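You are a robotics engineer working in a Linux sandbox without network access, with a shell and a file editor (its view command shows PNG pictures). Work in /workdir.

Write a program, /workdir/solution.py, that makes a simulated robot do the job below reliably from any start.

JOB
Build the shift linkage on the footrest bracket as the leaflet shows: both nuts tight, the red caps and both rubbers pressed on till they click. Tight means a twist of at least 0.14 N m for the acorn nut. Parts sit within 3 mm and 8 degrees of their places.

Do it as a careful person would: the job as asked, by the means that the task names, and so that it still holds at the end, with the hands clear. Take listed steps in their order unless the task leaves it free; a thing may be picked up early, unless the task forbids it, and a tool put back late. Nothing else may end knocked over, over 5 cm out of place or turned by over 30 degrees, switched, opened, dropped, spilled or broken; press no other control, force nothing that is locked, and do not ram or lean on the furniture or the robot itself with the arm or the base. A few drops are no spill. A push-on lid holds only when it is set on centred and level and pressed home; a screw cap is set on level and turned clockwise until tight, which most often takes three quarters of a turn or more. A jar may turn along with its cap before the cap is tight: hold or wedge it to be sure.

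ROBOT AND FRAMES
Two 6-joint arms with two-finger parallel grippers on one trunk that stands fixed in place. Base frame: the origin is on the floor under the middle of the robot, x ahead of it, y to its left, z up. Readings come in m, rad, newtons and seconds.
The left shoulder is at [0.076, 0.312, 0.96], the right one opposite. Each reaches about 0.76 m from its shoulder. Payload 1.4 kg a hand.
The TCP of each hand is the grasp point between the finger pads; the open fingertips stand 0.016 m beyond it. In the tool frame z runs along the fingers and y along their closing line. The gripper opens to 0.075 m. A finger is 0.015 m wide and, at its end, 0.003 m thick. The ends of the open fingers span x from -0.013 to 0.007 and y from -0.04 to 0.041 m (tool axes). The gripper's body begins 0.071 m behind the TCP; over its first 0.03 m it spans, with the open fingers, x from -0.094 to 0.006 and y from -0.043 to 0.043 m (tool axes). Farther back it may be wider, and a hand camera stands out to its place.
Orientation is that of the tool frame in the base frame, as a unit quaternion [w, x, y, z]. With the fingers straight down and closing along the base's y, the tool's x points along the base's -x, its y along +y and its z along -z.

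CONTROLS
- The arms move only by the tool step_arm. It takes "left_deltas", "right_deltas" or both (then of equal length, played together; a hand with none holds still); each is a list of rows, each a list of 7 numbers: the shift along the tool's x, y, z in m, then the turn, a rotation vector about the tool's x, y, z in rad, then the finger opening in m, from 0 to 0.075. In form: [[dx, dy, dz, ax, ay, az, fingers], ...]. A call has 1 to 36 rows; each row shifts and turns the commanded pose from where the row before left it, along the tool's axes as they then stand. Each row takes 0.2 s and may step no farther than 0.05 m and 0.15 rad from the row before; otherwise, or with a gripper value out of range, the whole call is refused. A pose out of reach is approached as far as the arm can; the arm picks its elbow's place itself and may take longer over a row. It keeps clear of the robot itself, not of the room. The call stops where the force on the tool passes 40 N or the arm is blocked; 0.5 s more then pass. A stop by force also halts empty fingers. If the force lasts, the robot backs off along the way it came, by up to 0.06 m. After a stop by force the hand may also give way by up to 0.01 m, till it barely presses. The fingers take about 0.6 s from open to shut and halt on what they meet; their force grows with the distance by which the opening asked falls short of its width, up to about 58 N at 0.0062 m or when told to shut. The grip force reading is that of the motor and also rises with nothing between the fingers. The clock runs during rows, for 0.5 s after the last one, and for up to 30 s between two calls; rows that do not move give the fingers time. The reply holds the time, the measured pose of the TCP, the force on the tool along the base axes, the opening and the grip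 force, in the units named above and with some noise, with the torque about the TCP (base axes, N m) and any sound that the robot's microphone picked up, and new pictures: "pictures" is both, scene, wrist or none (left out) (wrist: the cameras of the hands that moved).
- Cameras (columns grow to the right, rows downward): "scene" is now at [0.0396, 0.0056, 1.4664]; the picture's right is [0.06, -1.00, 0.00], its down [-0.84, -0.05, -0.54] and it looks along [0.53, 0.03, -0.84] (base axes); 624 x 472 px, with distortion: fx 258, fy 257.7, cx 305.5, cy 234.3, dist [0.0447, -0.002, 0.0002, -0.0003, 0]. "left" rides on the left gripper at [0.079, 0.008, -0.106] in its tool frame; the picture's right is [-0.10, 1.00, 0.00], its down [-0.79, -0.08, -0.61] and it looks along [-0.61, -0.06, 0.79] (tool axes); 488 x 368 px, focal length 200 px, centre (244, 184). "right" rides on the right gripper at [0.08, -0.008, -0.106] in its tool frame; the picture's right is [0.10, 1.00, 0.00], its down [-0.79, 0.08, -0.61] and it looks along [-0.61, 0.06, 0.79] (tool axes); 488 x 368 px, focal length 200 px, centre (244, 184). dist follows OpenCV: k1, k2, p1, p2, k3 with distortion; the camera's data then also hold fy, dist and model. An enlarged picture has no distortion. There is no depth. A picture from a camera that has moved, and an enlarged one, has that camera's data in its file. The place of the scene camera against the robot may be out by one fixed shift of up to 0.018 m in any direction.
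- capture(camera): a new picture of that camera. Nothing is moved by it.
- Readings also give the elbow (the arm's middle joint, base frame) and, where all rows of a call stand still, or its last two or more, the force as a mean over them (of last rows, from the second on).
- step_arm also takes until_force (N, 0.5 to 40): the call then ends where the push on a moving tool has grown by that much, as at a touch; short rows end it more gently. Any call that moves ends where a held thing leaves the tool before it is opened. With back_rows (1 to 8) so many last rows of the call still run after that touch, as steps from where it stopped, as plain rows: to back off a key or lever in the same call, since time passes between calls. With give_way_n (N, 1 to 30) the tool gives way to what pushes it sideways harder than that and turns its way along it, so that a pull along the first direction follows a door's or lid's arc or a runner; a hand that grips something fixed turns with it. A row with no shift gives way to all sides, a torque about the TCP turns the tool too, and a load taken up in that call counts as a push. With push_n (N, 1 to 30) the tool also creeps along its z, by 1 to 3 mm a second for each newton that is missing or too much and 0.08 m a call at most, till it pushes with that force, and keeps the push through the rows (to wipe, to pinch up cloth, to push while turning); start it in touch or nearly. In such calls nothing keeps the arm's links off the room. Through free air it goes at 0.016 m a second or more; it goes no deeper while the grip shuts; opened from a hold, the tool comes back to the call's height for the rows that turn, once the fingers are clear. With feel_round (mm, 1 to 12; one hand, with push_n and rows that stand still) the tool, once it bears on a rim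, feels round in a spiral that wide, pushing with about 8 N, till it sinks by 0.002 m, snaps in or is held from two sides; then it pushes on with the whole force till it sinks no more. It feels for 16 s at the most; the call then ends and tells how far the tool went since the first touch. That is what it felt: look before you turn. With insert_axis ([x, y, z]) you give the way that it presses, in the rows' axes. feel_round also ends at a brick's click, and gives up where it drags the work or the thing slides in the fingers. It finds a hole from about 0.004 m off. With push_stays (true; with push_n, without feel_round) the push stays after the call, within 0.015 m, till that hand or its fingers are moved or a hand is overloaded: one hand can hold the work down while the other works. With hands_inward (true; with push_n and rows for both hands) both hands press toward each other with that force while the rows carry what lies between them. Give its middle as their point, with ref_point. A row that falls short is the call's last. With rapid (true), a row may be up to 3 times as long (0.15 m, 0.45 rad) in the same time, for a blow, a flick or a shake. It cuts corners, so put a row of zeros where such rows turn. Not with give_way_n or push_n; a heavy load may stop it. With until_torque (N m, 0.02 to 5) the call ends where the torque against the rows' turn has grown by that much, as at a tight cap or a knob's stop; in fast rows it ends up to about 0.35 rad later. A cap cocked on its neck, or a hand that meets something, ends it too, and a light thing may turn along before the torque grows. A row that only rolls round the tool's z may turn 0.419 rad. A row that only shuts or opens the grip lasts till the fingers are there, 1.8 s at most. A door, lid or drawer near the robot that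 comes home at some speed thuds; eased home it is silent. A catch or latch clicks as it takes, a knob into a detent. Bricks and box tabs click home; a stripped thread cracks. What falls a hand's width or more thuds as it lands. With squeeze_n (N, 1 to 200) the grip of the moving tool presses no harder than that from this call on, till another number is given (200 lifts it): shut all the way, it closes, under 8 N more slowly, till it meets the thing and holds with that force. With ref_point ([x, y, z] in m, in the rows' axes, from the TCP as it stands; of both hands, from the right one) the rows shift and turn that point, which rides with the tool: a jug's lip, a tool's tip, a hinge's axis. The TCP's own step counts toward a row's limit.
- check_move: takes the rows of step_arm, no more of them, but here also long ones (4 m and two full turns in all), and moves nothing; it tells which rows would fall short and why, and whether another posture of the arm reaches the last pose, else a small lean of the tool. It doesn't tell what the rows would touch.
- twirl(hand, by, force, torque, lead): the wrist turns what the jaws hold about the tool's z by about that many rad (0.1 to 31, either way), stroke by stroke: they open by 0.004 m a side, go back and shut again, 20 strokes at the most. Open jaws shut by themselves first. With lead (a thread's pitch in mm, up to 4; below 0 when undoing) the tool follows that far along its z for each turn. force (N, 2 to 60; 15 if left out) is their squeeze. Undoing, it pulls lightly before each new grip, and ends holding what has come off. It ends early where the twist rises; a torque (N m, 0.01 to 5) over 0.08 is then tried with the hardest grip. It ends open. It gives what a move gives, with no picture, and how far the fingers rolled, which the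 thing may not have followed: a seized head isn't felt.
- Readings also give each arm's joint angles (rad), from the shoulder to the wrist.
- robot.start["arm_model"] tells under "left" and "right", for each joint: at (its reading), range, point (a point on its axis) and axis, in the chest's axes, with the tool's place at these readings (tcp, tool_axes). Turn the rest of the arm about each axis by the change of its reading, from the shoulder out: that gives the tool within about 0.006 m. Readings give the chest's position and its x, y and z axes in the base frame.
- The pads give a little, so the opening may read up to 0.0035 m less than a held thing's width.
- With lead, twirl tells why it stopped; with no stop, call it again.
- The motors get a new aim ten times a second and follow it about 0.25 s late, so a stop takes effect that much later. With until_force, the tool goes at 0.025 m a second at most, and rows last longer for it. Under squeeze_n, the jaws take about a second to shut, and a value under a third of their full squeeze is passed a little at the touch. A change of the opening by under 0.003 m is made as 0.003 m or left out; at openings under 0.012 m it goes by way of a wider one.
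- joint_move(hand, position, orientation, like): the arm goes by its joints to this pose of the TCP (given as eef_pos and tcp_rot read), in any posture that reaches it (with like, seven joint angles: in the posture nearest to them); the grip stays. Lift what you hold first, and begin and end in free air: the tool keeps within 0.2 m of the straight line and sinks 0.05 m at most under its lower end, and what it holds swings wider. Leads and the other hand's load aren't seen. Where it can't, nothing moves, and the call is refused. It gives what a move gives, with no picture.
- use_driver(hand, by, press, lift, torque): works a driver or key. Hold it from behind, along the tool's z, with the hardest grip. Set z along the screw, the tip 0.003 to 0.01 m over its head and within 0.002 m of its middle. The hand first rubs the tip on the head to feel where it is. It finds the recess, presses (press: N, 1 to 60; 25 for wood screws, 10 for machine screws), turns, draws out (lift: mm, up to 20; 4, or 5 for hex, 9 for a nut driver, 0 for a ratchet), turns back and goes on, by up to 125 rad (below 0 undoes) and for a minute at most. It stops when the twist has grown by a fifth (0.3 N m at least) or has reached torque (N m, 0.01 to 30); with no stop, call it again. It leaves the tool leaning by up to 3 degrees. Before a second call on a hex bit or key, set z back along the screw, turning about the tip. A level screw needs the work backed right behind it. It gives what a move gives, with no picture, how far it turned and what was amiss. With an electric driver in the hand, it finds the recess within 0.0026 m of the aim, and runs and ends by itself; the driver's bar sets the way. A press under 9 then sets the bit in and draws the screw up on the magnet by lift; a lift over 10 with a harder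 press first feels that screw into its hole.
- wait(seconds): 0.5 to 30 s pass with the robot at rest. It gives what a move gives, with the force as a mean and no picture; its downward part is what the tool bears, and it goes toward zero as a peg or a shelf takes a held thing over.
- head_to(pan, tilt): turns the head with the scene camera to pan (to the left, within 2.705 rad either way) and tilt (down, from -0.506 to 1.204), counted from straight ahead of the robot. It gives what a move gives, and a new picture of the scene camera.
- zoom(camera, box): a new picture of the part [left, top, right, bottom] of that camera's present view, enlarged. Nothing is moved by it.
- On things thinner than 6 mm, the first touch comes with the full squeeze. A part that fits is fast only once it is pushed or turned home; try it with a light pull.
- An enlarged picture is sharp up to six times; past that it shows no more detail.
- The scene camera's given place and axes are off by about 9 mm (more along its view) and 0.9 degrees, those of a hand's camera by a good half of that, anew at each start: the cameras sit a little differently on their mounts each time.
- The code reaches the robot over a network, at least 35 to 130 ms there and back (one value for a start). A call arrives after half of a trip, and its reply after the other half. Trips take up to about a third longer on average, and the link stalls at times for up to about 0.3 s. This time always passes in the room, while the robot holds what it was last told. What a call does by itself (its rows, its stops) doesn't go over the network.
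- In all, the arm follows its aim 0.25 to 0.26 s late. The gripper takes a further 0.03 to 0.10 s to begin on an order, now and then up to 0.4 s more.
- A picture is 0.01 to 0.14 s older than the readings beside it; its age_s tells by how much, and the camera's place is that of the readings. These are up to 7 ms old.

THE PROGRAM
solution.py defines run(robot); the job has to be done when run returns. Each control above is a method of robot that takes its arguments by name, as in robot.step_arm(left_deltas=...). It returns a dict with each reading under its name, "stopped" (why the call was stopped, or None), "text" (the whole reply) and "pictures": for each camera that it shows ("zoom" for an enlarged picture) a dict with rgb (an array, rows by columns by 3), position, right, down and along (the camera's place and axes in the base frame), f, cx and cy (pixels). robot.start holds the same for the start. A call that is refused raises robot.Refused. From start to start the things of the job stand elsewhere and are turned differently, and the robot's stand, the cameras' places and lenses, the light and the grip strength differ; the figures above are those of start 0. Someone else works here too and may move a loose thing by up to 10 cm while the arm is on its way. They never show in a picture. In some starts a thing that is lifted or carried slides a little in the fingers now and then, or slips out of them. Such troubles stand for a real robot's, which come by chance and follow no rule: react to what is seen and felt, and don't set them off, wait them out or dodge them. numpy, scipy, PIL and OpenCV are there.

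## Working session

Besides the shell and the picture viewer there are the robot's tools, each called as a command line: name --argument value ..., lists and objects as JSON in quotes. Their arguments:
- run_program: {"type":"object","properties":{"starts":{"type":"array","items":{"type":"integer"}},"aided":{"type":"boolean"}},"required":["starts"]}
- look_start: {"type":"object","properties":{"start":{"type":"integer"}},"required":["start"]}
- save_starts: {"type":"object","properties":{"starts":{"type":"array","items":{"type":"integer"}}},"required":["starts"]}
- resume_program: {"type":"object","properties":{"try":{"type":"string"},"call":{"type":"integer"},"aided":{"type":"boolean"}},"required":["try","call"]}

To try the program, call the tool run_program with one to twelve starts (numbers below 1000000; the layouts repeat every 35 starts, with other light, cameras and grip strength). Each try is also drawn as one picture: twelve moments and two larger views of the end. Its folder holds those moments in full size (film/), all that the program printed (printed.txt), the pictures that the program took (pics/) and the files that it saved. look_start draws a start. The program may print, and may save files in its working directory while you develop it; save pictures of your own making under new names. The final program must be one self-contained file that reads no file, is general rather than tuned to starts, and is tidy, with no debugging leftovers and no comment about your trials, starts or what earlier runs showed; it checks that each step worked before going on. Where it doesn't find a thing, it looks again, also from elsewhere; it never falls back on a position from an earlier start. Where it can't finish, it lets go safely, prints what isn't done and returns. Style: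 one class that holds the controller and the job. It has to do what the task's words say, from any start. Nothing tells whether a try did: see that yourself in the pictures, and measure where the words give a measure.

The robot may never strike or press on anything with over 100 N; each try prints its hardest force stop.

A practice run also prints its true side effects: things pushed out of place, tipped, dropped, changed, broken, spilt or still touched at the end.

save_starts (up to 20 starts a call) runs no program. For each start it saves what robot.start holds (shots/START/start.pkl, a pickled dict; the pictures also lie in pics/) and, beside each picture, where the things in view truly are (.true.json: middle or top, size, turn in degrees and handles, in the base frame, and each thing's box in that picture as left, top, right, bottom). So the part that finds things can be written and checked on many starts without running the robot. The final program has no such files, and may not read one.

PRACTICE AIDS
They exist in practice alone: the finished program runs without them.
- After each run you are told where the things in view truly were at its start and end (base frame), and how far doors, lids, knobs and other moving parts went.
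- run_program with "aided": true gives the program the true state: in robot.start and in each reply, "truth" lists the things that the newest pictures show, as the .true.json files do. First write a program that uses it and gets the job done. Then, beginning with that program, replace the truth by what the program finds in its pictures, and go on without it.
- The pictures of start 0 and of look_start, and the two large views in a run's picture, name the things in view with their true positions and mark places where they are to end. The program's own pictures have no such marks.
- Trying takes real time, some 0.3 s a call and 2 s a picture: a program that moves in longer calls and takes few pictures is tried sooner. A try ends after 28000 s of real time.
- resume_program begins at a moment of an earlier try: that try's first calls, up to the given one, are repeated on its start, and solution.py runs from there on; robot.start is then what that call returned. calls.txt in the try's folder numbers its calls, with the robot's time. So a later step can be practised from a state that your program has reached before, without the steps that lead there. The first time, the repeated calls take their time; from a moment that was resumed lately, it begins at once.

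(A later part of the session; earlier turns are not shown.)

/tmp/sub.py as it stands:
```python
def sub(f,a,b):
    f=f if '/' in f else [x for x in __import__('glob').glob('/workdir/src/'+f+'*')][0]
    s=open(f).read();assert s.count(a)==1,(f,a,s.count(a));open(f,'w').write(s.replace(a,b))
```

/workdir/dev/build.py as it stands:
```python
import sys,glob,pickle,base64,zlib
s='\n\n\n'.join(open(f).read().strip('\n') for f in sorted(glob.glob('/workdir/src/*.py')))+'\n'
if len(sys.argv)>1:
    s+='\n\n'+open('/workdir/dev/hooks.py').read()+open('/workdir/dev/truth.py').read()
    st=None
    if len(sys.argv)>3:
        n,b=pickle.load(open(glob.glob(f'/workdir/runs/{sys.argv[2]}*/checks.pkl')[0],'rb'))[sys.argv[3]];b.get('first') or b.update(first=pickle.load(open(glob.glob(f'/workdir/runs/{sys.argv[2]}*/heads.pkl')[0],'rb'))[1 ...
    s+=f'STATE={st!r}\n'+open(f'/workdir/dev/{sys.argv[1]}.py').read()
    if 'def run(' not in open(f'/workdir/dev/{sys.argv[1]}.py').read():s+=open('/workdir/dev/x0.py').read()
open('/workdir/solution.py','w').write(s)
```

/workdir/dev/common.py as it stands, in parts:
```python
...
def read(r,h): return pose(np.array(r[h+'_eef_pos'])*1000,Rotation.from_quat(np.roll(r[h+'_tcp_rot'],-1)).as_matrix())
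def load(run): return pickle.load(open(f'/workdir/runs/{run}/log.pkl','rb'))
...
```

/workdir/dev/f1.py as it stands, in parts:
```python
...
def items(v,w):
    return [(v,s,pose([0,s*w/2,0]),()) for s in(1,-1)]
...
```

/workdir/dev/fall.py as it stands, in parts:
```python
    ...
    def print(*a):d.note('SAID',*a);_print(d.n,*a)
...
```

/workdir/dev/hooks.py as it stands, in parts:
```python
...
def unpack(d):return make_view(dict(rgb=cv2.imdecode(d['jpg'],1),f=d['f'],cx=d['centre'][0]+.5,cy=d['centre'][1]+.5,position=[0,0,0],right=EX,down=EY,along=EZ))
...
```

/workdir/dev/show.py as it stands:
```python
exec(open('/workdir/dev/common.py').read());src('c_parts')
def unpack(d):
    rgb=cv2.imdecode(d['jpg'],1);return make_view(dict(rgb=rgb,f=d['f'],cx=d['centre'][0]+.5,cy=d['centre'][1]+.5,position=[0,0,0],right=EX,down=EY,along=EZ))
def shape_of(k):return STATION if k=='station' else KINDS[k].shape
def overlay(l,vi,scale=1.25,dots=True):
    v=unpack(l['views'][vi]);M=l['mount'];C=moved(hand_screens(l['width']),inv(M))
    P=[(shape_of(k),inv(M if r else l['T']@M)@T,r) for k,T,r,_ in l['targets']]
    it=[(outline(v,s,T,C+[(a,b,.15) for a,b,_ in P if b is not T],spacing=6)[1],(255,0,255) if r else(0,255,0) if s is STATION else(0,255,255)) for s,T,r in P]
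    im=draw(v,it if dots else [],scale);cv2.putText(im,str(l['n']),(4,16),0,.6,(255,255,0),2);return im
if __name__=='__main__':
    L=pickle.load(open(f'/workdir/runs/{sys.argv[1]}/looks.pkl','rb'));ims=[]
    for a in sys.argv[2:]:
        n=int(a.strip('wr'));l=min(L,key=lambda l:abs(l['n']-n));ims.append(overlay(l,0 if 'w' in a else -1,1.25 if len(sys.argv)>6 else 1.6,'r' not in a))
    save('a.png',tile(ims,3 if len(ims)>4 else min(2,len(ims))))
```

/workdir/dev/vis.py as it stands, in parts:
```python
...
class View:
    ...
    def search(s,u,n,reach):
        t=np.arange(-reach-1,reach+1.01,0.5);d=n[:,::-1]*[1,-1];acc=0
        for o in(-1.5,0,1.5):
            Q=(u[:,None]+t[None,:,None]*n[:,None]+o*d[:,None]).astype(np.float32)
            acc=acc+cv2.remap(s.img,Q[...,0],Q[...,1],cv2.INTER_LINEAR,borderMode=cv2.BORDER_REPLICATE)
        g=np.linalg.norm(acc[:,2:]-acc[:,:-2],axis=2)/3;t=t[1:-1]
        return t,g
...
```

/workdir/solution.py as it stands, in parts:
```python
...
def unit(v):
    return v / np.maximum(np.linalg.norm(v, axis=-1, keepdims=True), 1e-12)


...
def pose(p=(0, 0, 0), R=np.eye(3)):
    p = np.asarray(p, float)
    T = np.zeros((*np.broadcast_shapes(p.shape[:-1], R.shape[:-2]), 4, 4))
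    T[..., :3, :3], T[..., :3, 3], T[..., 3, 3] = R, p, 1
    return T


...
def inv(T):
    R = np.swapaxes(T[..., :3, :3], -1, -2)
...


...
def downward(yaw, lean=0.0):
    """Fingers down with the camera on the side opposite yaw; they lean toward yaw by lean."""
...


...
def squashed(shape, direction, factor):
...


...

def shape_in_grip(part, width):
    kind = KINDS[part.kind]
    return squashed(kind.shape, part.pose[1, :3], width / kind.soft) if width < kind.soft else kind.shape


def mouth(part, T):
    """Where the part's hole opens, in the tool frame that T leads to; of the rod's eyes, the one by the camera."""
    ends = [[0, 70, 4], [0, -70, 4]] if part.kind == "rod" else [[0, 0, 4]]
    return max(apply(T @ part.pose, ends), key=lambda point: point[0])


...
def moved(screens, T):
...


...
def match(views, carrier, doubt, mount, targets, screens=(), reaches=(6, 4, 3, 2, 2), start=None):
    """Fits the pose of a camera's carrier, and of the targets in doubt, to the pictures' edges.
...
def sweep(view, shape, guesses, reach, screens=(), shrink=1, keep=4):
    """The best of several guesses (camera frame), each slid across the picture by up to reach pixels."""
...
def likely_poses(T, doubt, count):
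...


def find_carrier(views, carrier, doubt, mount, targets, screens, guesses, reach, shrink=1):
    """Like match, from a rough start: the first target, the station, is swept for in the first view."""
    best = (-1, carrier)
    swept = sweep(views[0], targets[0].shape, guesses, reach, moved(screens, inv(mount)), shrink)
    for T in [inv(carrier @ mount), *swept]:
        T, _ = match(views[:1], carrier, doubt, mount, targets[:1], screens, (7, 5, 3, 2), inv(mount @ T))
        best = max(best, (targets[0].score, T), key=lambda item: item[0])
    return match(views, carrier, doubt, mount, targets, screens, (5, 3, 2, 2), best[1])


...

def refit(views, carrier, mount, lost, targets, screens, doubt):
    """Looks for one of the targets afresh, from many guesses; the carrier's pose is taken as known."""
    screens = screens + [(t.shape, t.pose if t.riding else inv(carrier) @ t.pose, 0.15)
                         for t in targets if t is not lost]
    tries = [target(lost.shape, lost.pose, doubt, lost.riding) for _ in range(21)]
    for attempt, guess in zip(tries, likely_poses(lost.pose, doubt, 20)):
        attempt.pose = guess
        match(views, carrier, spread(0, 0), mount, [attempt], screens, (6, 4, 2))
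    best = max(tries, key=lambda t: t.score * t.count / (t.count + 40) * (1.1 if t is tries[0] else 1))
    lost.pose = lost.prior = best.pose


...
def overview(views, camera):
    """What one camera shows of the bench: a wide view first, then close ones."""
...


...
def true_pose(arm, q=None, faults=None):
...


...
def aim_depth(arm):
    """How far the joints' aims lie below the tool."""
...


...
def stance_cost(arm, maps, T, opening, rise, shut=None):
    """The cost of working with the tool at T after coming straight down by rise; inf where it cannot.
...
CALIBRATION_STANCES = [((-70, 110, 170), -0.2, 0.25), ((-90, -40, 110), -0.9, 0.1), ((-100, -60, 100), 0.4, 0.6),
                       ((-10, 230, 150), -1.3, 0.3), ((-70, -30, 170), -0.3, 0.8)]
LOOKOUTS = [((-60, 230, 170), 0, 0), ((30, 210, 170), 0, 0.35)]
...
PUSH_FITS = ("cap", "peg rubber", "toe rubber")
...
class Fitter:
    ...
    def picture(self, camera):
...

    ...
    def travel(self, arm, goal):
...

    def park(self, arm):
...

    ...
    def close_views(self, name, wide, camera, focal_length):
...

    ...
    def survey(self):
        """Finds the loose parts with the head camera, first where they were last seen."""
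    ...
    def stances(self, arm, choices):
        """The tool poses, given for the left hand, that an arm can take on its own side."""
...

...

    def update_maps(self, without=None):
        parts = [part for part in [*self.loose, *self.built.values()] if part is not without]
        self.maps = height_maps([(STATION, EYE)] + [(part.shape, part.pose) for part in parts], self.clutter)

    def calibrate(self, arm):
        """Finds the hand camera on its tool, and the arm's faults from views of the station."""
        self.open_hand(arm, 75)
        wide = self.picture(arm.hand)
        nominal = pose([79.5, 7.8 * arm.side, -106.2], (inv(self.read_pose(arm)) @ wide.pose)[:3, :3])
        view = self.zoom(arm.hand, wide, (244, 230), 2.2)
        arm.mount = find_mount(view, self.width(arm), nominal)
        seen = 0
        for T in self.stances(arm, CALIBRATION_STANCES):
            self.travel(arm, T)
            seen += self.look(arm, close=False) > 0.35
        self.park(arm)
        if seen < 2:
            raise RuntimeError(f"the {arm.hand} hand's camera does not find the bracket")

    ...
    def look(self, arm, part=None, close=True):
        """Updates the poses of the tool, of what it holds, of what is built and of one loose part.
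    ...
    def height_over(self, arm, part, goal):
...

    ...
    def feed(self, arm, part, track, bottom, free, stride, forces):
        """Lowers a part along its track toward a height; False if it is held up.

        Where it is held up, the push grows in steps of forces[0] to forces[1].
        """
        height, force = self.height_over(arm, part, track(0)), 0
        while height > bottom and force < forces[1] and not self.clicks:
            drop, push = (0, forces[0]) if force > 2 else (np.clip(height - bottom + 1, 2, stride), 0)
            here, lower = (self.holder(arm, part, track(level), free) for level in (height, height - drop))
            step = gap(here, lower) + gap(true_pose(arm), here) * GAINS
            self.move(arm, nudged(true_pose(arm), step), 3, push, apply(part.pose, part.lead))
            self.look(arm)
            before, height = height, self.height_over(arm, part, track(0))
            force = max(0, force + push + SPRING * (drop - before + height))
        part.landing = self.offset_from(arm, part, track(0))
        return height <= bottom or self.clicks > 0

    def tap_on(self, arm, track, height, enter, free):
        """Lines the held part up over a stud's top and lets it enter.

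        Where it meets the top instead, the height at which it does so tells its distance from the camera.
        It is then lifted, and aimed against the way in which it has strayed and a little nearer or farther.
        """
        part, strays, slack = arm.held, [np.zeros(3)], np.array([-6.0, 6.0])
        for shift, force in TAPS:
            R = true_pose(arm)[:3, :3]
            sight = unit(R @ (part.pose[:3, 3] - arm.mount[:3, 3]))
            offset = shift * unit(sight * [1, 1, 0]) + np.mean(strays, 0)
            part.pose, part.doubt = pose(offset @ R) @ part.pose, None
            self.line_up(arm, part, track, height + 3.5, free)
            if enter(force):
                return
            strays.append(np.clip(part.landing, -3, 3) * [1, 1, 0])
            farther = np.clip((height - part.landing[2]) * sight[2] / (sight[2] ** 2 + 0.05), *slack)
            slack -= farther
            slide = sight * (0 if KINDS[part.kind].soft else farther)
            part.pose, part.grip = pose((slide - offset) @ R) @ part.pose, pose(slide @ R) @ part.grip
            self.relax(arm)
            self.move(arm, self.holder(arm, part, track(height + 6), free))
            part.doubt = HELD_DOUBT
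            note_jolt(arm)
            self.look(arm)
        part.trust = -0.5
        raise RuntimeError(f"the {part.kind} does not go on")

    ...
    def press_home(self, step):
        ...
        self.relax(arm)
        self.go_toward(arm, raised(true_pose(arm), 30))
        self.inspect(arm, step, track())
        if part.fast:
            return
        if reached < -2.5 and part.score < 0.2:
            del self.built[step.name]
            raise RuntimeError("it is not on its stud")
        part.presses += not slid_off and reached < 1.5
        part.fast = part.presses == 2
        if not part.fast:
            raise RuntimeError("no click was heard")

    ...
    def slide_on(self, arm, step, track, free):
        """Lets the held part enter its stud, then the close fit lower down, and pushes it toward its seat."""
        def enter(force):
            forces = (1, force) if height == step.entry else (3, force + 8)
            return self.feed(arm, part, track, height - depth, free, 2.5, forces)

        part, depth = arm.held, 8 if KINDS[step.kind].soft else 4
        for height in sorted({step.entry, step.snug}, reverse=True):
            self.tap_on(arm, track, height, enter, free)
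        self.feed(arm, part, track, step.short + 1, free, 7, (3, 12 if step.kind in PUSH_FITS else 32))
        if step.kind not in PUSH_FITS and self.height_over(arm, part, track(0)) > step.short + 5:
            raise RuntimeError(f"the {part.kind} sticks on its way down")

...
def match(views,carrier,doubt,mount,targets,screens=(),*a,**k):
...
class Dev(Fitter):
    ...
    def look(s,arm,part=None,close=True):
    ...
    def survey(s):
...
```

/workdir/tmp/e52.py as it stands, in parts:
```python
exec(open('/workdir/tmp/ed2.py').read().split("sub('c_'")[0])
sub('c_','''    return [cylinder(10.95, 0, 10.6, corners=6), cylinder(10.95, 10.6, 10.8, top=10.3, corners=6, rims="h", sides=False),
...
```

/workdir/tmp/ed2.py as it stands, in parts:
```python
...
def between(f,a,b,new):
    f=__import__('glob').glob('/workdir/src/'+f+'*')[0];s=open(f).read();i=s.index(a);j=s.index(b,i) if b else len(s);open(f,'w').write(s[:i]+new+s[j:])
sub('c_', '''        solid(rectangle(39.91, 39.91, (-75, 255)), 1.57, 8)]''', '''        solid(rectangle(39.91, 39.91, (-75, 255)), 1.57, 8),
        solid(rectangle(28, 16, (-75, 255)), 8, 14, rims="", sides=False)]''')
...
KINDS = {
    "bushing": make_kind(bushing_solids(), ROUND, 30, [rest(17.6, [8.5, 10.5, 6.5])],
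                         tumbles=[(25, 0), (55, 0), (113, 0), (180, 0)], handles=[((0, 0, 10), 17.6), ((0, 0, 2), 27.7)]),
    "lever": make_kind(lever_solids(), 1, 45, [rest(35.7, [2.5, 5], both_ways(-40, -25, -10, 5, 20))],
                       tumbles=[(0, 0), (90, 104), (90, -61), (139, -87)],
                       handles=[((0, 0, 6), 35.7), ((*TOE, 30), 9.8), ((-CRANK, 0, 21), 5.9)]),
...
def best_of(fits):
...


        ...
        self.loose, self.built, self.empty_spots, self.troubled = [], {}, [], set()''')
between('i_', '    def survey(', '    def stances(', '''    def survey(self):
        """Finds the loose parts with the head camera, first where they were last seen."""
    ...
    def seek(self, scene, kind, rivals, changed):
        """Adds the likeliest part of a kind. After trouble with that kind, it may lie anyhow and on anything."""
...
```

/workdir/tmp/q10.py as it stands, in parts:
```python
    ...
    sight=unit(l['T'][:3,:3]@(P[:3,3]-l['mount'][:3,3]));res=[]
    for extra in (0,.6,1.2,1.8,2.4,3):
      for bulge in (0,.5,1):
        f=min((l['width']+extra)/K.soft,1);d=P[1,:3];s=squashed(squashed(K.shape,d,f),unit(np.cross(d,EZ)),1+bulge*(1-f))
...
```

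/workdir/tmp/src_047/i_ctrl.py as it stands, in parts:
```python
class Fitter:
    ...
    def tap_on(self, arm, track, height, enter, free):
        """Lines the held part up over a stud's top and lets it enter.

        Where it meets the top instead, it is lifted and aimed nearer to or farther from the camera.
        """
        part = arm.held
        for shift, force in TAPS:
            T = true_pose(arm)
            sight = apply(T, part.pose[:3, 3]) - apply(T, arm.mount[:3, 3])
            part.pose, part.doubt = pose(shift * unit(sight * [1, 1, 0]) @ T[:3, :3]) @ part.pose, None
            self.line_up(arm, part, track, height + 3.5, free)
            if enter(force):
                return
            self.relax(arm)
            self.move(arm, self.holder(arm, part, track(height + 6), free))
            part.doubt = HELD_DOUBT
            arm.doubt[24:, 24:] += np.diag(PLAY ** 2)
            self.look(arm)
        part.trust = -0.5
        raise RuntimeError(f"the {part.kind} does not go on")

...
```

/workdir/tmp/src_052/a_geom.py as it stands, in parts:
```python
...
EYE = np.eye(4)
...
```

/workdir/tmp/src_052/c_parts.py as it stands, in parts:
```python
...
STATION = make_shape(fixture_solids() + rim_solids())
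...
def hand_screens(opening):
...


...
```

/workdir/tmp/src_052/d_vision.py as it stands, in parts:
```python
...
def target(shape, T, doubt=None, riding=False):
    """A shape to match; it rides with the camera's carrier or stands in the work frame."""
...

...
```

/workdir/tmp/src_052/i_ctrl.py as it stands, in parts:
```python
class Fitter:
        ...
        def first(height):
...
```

```bash
cd /workdir; sed -i 's/for extra in (0,.6,1.2,1.8,2.4,3)/for extra in (0,.25,.5,.75,1,1.5)/; s/for bulge in (0,.5,1)/for bulge in (0,)/' tmp/q10.py; for k in 0 1; do OMP_NUM_THREADS=1 python3 tmp/q10.py $k toe > tmp/o$k & done; wait; cat tmp/o0 tmp/o1 | sed 's/ b0//g'
```

```text
050_start13 w 21.3 0.56(+0.5 far0.2) 0.55(+0.25 far0.5) 0.55(+1.5 far0.0) 0.55(+1 far0.0) 0.53(+0 far0.6)
050_start18 w 21.5 0.54(+0 far-0.4) 0.52(+0.25 far-0.8) 0.49(+1.5 far-1.2) 0.49(+1 far-1.2) 0.54(+0 far-0.4)
050_start6 w 20.4 0.61(+0.25 far-0.9) 0.61(+0 far-0.6) 0.59(+0.5 far-1.0) 0.56(+1 far-0.8) 0.61(+0 far-0.6)
052_start35 w 21.6 0.59(+0 far0.3) 0.58(+0.25 far0.1) 0.58(+1.5 far-0.1) 0.58(+1 far-0.1) 0.59(+0 far0.3)
052_start37 w 21.6 0.44(+0 far-0.9) 0.42(+0.25 far-1.2) 0.40(+1.5 far-1.4) 0.40(+1 far-1.4) 0.44(+0 far-0.9)
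052_start40 w 20.2 0.52(+0 far-1.0) 0.51(+0.25 far-1.3) 0.48(+0.5 far-1.5) 0.43(+0.75 far-1.1) 0.52(+0 far-1.0)
052_start44 w 20.5 0.54(+0.25 far-0.6) 0.54(+0.5 far-0.8) 0.53(+0 far-0.4) 0.52(+0.75 far-1.0) 0.53(+0 far-0.4)
050_start17 w 21.6 0.63(+1.5 far-0.3) 0.63(+1 far-0.3) 0.63(+0.75 far-0.3) 0.63(+0.5 far-0.3) 0.63(+0 far-0.1)
050_start19 w 20.5 0.57(+0 far0.2) 0.56(+0.25 far-0.3) 0.54(+0.5 far-0.4) 0.48(+1 far0.1) 0.57(+0 far0.2)
050_start8 w 20.7 0.60(+0 far-0.4) 0.59(+0.25 far-0.7) 0.57(+0.5 far-1.0) 0.53(+0.75 far-0.8) 0.60(+0 far-0.4)
052_start36 w 21.6 0.53(+1.5 far-0.4) 0.53(+1 far-0.4) 0.53(+0.75 far-0.4) 0.53(+0.5 far-0.4) 0.52(+0 far0.3)
052_start38 w 21.5 0.60(+0.25 far-0.2) 0.60(+1.5 far-0.6) 0.60(+1 far-0.6) 0.60(+0.75 far-0.6) 0.59(+0 far0.2)
052_start42 w 21.3 0.57(+1.5 far-0.2) 0.57(+1 far-0.2) 0.57(+0.75 far-0.2) 0.56(+0.5 far0.1) 0.55(+0 far0.4)
052_start46 w 20.5 0.50(+0 far-0.3) 0.49(+0.25 far-0.6) 0.49(+0.5 far-1.0) 0.43(+0.75 far-1.2) 0.50(+0 far-0.3)
```

```bash
cd /workdir; cat > tmp/q11.py <<'E'
import re,glob,collections
M=collections.defaultdict(list)
for f in sorted(glob.glob('/workdir/runs/05[02]_*/log.txt')+glob.glob('/workdir/runs/04[5-9]_*/log.txt')):
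    on=None;best=0
    for l in open(f):
        if m:=re.search(r'(PLACE|PRESS|BUILT|SAID|STEP|PICK) (.*)',l):
            if on:M[on].append(best)
            on=m[1]+' '+m[2].strip() if m[1] in('PLACE','PRESS') else None;best=0
        elif on and (m:=re.search(r'look sc .* aim (\S+)',l)):best=max(best,float(m[1]))
for k,v in M.items():print(k,len(v),sorted(int(x) for x in v)[::-1][:14],'median',sorted(v)[len(v)//2])
E
python3 tmp/q11.py
```

```text
PLACE bushing 33 [63, 14, 13, 7, 6, 6, 6, 6, 4, 2, 2, 1, 1, 1] median 1.0
PLACE lever 32 [70, 70, 69, 68, 67, 64, 63, 63, 62, 62, 61, 60, 59, 58] median 55.0
PLACE washer 31 [92, 92, 62, 57, 47, 12, 6, 6, 4, 3, 3, 2, 2, 2] median 1.7
PLACE shift arm 32 [83, 78, 60, 46, 37, 21, 14, 11, 9, 9, 7, 6, 6, 5] median 2.6
PLACE pivot nut 32 [25, 19, 11, 11, 11, 10, 10, 9, 9, 9, 9, 9, 8, 8] median 7.9
PLACE shaft nut 30 [40, 37, 34, 34, 33, 25, 22, 22, 15, 15, 14, 14, 13, 13] median 12.8
PLACE rod 36 [70, 58, 42, 39, 38, 37, 37, 36, 34, 34, 33, 32, 32, 31] median 23.6
PLACE lever's cap 35 [54, 53, 53, 50, 49, 48, 47, 47, 46, 44, 41, 40, 40, 40] median 34.1
PRESS lever's cap 36 [74, 74, 73, 73, 70, 70, 69, 69, 68, 67, 67, 67, 67, 67] median 60.7
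PLACE shift arm's cap 25 [54, 54, 51, 49, 47, 47, 47, 44, 42, 42, 37, 37, 32, 31] median 32.1
PRESS shift arm's cap 18 [68, 67, 60, 60, 57, 56, 50, 50, 48, 48, 46, 45, 44, 44] median 48.3
PLACE peg rubber 24 [192, 129, 103, 54, 49, 37, 33, 31, 21, 20, 19, 18, 17, 16] median 18.4
PRESS peg rubber 20 [79, 76, 73, 71, 68, 60, 57, 55, 51, 51, 50, 50, 45, 43] median 51.4
PLACE toe rubber 19 [145, 20, 19, 18, 16, 13, 11, 11, 10, 8, 5, 5, 4, 4] median 8.9
PRESS toe rubber 20 [109, 103, 98, 89, 89, 89, 88, 86, 82, 82, 81, 73, 68, 63] median 82.7
```

```bash
cd /workdir; python3 dev/st.py 052 | grep -A16 start44 | grep cap; n=$(grep -n "PLACE lever's cap" runs/052_start44/log.txt | head -1 | sed 's/^[0-9]*: *//' | cut -d' ' -f1); python3 dev/lk.py 052_start44 $((n-8)) $((n+330)) s | cut -c1-175 | sed 's/sc0\.//; s/ F [-0-9 ]* w/ w/' | awk 'NR<9 || /TAP/ || prev ~ /TAP/ {print} {prev=$0}' | cut -c1-160
```

```text
 1177 cap    l d from  188, 196 pick  33 place 261 taps 7 far  3.0 side -0.2 z  0.6 lever's cap: the cap does not go on
 1518 cap    l d from  189, 198 pick  36 place  38 taps 1 far -0.1 side  0.3 z  1.2 
 1601 cap    r d from -114,-340 pick  18 place  27 taps 1 far  1.7 side  1.4 z -0.9 
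1204 dz 1 w29.9/0 72 tcp[177.6 196.4 14.5] aim -1.1 built 0.00 0.00 0.00 0.00 0.00 0.00 0.00 lv -2.0/-0.8 cap 0.77 at [188.4 196.2 -5.0] -0.0
1207 dz 0 {'squeeze_n': 12} w14.3/14 75 tcp[176.3 196.7 14.1] aim -0.9 built 0.00 0.00 0.00 0.00 0.00 0.00 0.00 lv -2.0/-0.8 cap 0.76 at [187.9 195.7 -5.0] -0.0
1210 dz 25 w14.3/14 66 h0.68 [182.5 195.5 13.6] t[1.3 -0.8] y-0.1 sl[-0.1 -0.1 -0.2 0 0.1 0] T [179 196 21] t2 y-69
1210 PLACE lever's cap
1213 dz 70 w14.3/14 75 h0.97 [-41.8 42.9 85.6] t[-2.1 -0.1] y-2.0 sl[-0.1 -0.2 0 0 -1.0 -0.2] T [-45 43 92] t0 y-71
1216 dz -23 w14.3/14 60 h0.97 [-50.0 42.7 62.6] t[0 -0.4] y-2.0 sl[-0.1 -0.2 0 0 -1.0 -0.2] T [-53 43 69] t2 y-71
1219 dz -0 w14.3/14 60 h0.92 [-50.7 41.1 62.4] t[0.1 0] y-1.9 sl[-0.1 -0.2 0 0 -1.0 -0.2] T [-54 41 69] t2 y-71
1222 dz -3 w14.3/14 61 h0.90 [-50.3 40.7 60.5] t[0.2 0] y-2.0 sl[-0.1 -0.2 0 0 -1.0 -0.2] T [-53 41 67] t2 y-71
1237 TAP 4 False [1.0 -0.1 -1.2]
1241 dz 18,5 w14.3/14 58 h0.87 [-47.5 40.7 57.4] t[-0.7 0] y-1.3 sl[-0.1 -0.1 0.2 0.1 -1.5 -0.5] T [-52 41 65] t2 y-71
1273 TAP 7 False [0.2 2.3 -1.2]
1277 dz 26,5 w14.3/14 58 h0.84 [-53.2 39.4 59.4] t[0.7 -0.3] y-1.6 sl[0 0 0.3 0.1 -1.2 -0.3] T [-56 38 67] t3 y-71
1311 TAP 5 False [-0.0 0.4 -0.9]
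1315 dz 18,5 w14.3/15 56 h0.77 [-52.8 41.1 58.4] t[0.6 0.1] y-1.9 sl[0 -0.1 0.3 -0.2 -0.9 -0.1] T [-54 39 66] t3 y-71
1346 TAP 5 False [-0.4 -0.1 -0.9]
1350 dz 14,6 w14.3/14 57 h0.76 [-54.3 42.0 59.4] t[-0.4 0] y-1.5 sl[-0.1 -0.1 0.4 -0.3 -1.6 0] T [-56 41 67] t2 y-71
1398 TAP 12 False [-0.8 1.3 -0.7]
1402 dz 49,3 w14.3/14 56 h0.77 [-50.3 40.4 58.1] t[0.2 -0.2] y-2.2 sl[0 0.1 0.3 -0.3 -1.5 -0.1] T [-52 39 66] t3 y-71
1432 TAP 6 False [-0.5 -1.2 -1.1]
1436 dz 23,5 w14.3/14 59 h0.84 [-53.0 39.7 58.5] t[0.3 0.1] y-2.9 sl[0 0.1 0.3 -0.4 -1.3 0] T [-55 38 66] t3 y-72
1467 TAP 6 False [-0.4 -1.2 -1.0]
1471 dz 19,6 w14.3/14 57 h0.76 [-53.7 43.3 58.6] t[-0.5 0.1] y-2.8 sl[-0.2 0 0.4 -0.4 -1.9 -0.1] T [-56 42 66] t2 y-72
```

```bash
cd /workdir; cat > tmp/e53.py <<'E'
exec(open('/workdir/tmp/ed2.py').read().split("sub('c_'")[0])
import glob
f=[f for f in glob.glob('/workdir/src/*.py') if 'def find_carrier' in open(f).read()][0].split('/')[-1][:2]
between(f,'def find_carrier','def refit','''def find_carrier(views, carrier, doubt, mount, targets, screens, guesses, reach, shrink=1, reaches=(7, 5, 3, 2)):
    """Like match, from a rough start: the first target, the station, is swept for in the first view."""
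    def fit(start):
        T, _ = match(views[:1], carrier, doubt, mount, targets[:1], screens, reaches, start)
        return Record(score=targets[0].score, pose=T)

    swept = sweep(views[0], targets[0].shape, guesses, reach, moved(screens, inv(mount)), shrink)
    best = best_of([fit(inv(mount @ T)) for T in [inv(carrier @ mount), *swept]])
    best = best_of([best, fit(best.pose)])
    return match(views, carrier, doubt, mount, targets, screens, (5, 3, 2, 2), best.pose)


def find_tool(view, T, doubt, mount, targets, screens):
    """The tool's pose from one wide view; the more it is in doubt, the more guesses are tried."""
    blur = np.sqrt(np.trace(doubt[:3, :3]) + 150 ** 2 * np.trace(doubt[3:, 3:]))
    if blur < 2:
        return match([view], T, doubt, mount, targets, screens, (6, 4, 3))[0]
    guesses, reach = inv(likely_poses(T, 2 * doubt, int(min(6 * blur, 200))) @ mount), min(4 + 3 * blur, 50)
    reaches = [each for each in (20, 14, 10, 7, 5, 3, 2) if each <= max(7, reach / 2)]
    return find_carrier([view], T, 4 * doubt, mount, targets, screens, guesses, reach, 1 + (blur > 15), reaches)[0]


''')
between('c_','def shape_in_grip','def mouth','''def shape_in_grip(part, width):
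    """A soft part is squashed between the pads, which give way themselves under a deeper dent."""
    kind = KINDS[part.kind]
    dent = np.interp(kind.soft - width, (0, 1.8, 4.6), (0, 1.8, 2.8))
    return squashed(kind.shape, part.pose[1, :3], 1 - dent / kind.soft) if dent else kind.shape


''')
between('i_','    def stances(','    def update_maps','''    def visit(self, arm, stances):
        """Takes an arm to those of some stances, given for the left hand, that it can reach on its own side."""
        for spot, yaw, lean in stances:
            T = pose(np.multiply(spot, [1, arm.side, 1])) @ downward(yaw * arm.side, lean)
            if np.isfinite(stance_cost(arm, self.maps, T[None], 75, 0)).all():
                arm.opening = 75
                try:
                    self.travel(arm, T)
                except RuntimeError as trouble:
                    print(trouble)
                else:
                    yield

    def find(self, kind):
        """The loose parts of a kind; where the head sees none, the hands look from over the tray."""
        def found():
            return [part for part in self.loose if part.kind == kind]

        self.survey()
        for arm in self.arms:
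            for _ in self.visit(arm, () if found() else LOOKOUTS):
                self.look(arm, close=False)
                wide, camera = self.picture(arm.hand), true_pose(arm) @ arm.mount
                scene = overview([wide, *self.close_views(arm.hand, wide, camera, 500)], camera)
                self.seek(scene, kind, [], np.zeros_like(scene.tints["any"]))
                self.update_maps()
                if found():
                    break
            self.park(arm)
        return found()

''')
sub('i_','''        seen = 0
        for T in self.stances(arm, CALIBRATION_STANCES):
            self.travel(arm, T)
            seen += self.look(arm, close=False) > 0.35
        self.park(arm)
        if seen < 2:
''','''        seen = False
        for _ in self.visit(arm, CALIBRATION_STANCES):
            known = arm.faults, arm.doubt.copy()
            if self.look(arm, close=False) > 0.5:
                seen = True
            else:
                arm.faults, arm.doubt = known
        self.park(arm)
        if not seen:
''')
sub('i_','''        Where it is held up, the push grows in steps of forces[0] to forces[1].
        """
        height, force = self.height_over(arm, part, track(0)), 0
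        while height > bottom and force < forces[1] and not self.clicks:
''','''        Where it is held up, the push grows in steps of forces[0] to forces[1]. The wrist yields much when it
        holds a rubber from the side, and is then not wound up so far that it would strike on getting free.
        """
        height, force = self.height_over(arm, part, track(0)), 0
        deepest = 35 if part is arm.held and KINDS[part.kind].soft else 115
        while height > bottom and force < forces[1] and aim_depth(arm) < deepest and not self.clicks:
''')
sub('i_','''            offset = shift * unit(sight * [1, 1, 0]) + np.mean(strays, 0)
''','''            offset = shift * (2 if soft else 1) * unit(sight * [1, 1, 0]) + np.mean(strays, 0)
''')
sub('i_','''        part, strays, slack = arm.held, [np.zeros(3)], np.array([-6.0, 6.0])
''','''        part, strays, slack = arm.held, [np.zeros(3)], np.array([-6.0, 6.0])
        soft = KINDS[part.kind].soft
''')
sub('i_','slide = sight * (0 if KINDS[part.kind].soft else farther)','slide = sight * (0 if soft else farther)')
sub('i_','''        part, depth = arm.held, 8 if KINDS[step.kind].soft else 4
''','''        part = arm.held
        depth, forces = (8, (1.5, 12)) if KINDS[step.kind].soft else (4, (3, 12 if step.kind in PUSH_FITS else 32))
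''')
sub('i_','''            forces = (1, force) if height == step.entry else (3, force + 8)
            return self.feed(arm, part, track, height - depth, free, 2.5, forces)
''','''            pushes = (1, force) if height == step.entry else (3, force + 8)
            return self.feed(arm, part, track, height - depth, free, 2.5, pushes)
''')
sub('i_','step.short + 1, free, 7, (3, 12 if step.kind in PUSH_FITS else 32))','step.short + 1, free, 7, forces)')
sub('i_','reached < 1.5','reached < 3')
E
python3 tmp/e53.py; grep -n "def best_of" src/*; python3 dev/build.py; python3 -c "import solution"; awk 'length>120' solution.py; cat dev/r1.py dev/x0.py
```

```text
src/e_find.py:153:def best_of(fits):
_print=print
def run(robot):
    global print
    d=Dev(robot,STATE);t0=time.time()
    def print(*a):d.note('SAID',*a);_print(d.n,*a)
    try:d.work()
    except Exception:print(traceback.format_exc()[-600:])
    finally:d.checkpoint('end');d.finish();_print(f'{time.time()-t0:.0f}s real {time.process_time():.0f}s cpu')
def run(robot):
    d=Dev(robot,STATE)
    try:test(d,*d.arms)
    except Exception:d.say(traceback.format_exc()[-700:])
    finally:d.finish()
```

```bash
cd /workdir; cat > tmp/q12.py <<'E'
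__name__='x';exec(open('/workdir/dev/ff.py').read())
D=pickle.load(open('/workdir/tmp/first.pkl','rb'))[int(sys.argv[1])::2];R=[];t0=time.time()
for name,l,T0,doubt in D:
    v=unpack(l['views'][0]);t=target(STATION,EYE);find_tool(v,T0,doubt,l['mount'],[t],hand_screens(l['width']));R.append(t.score)
print(np.sort(R).round(2)[:10],np.mean(R).round(3),(time.time()-t0)/len(D))
E
for k in 0 1; do OMP_NUM_THREADS=1 python3 tmp/q12.py $k > tmp/o$k & done; wait; cat tmp/o0 tmp/o1
```

```text
[0.72 0.76 0.76 0.78 0.78 0.79 0.8  0.83 0.83 0.85] 0.875 4.115519572706783
[0.68 0.7  0.74 0.79 0.81 0.81 0.82 0.84 0.85 0.85] 0.854 4.224129760966582
```

```bash
cd /workdir; rm -rf runs/*/pics; rm -rf runs/0[0-3]*/looks.pkl; cp -r src tmp/src_053; python3 dev/build.py r1; free -m | head -2
```

```text
               total        used        free      shared  buff/cache   available
Mem:            3984         382        3387          13         449        3602
```

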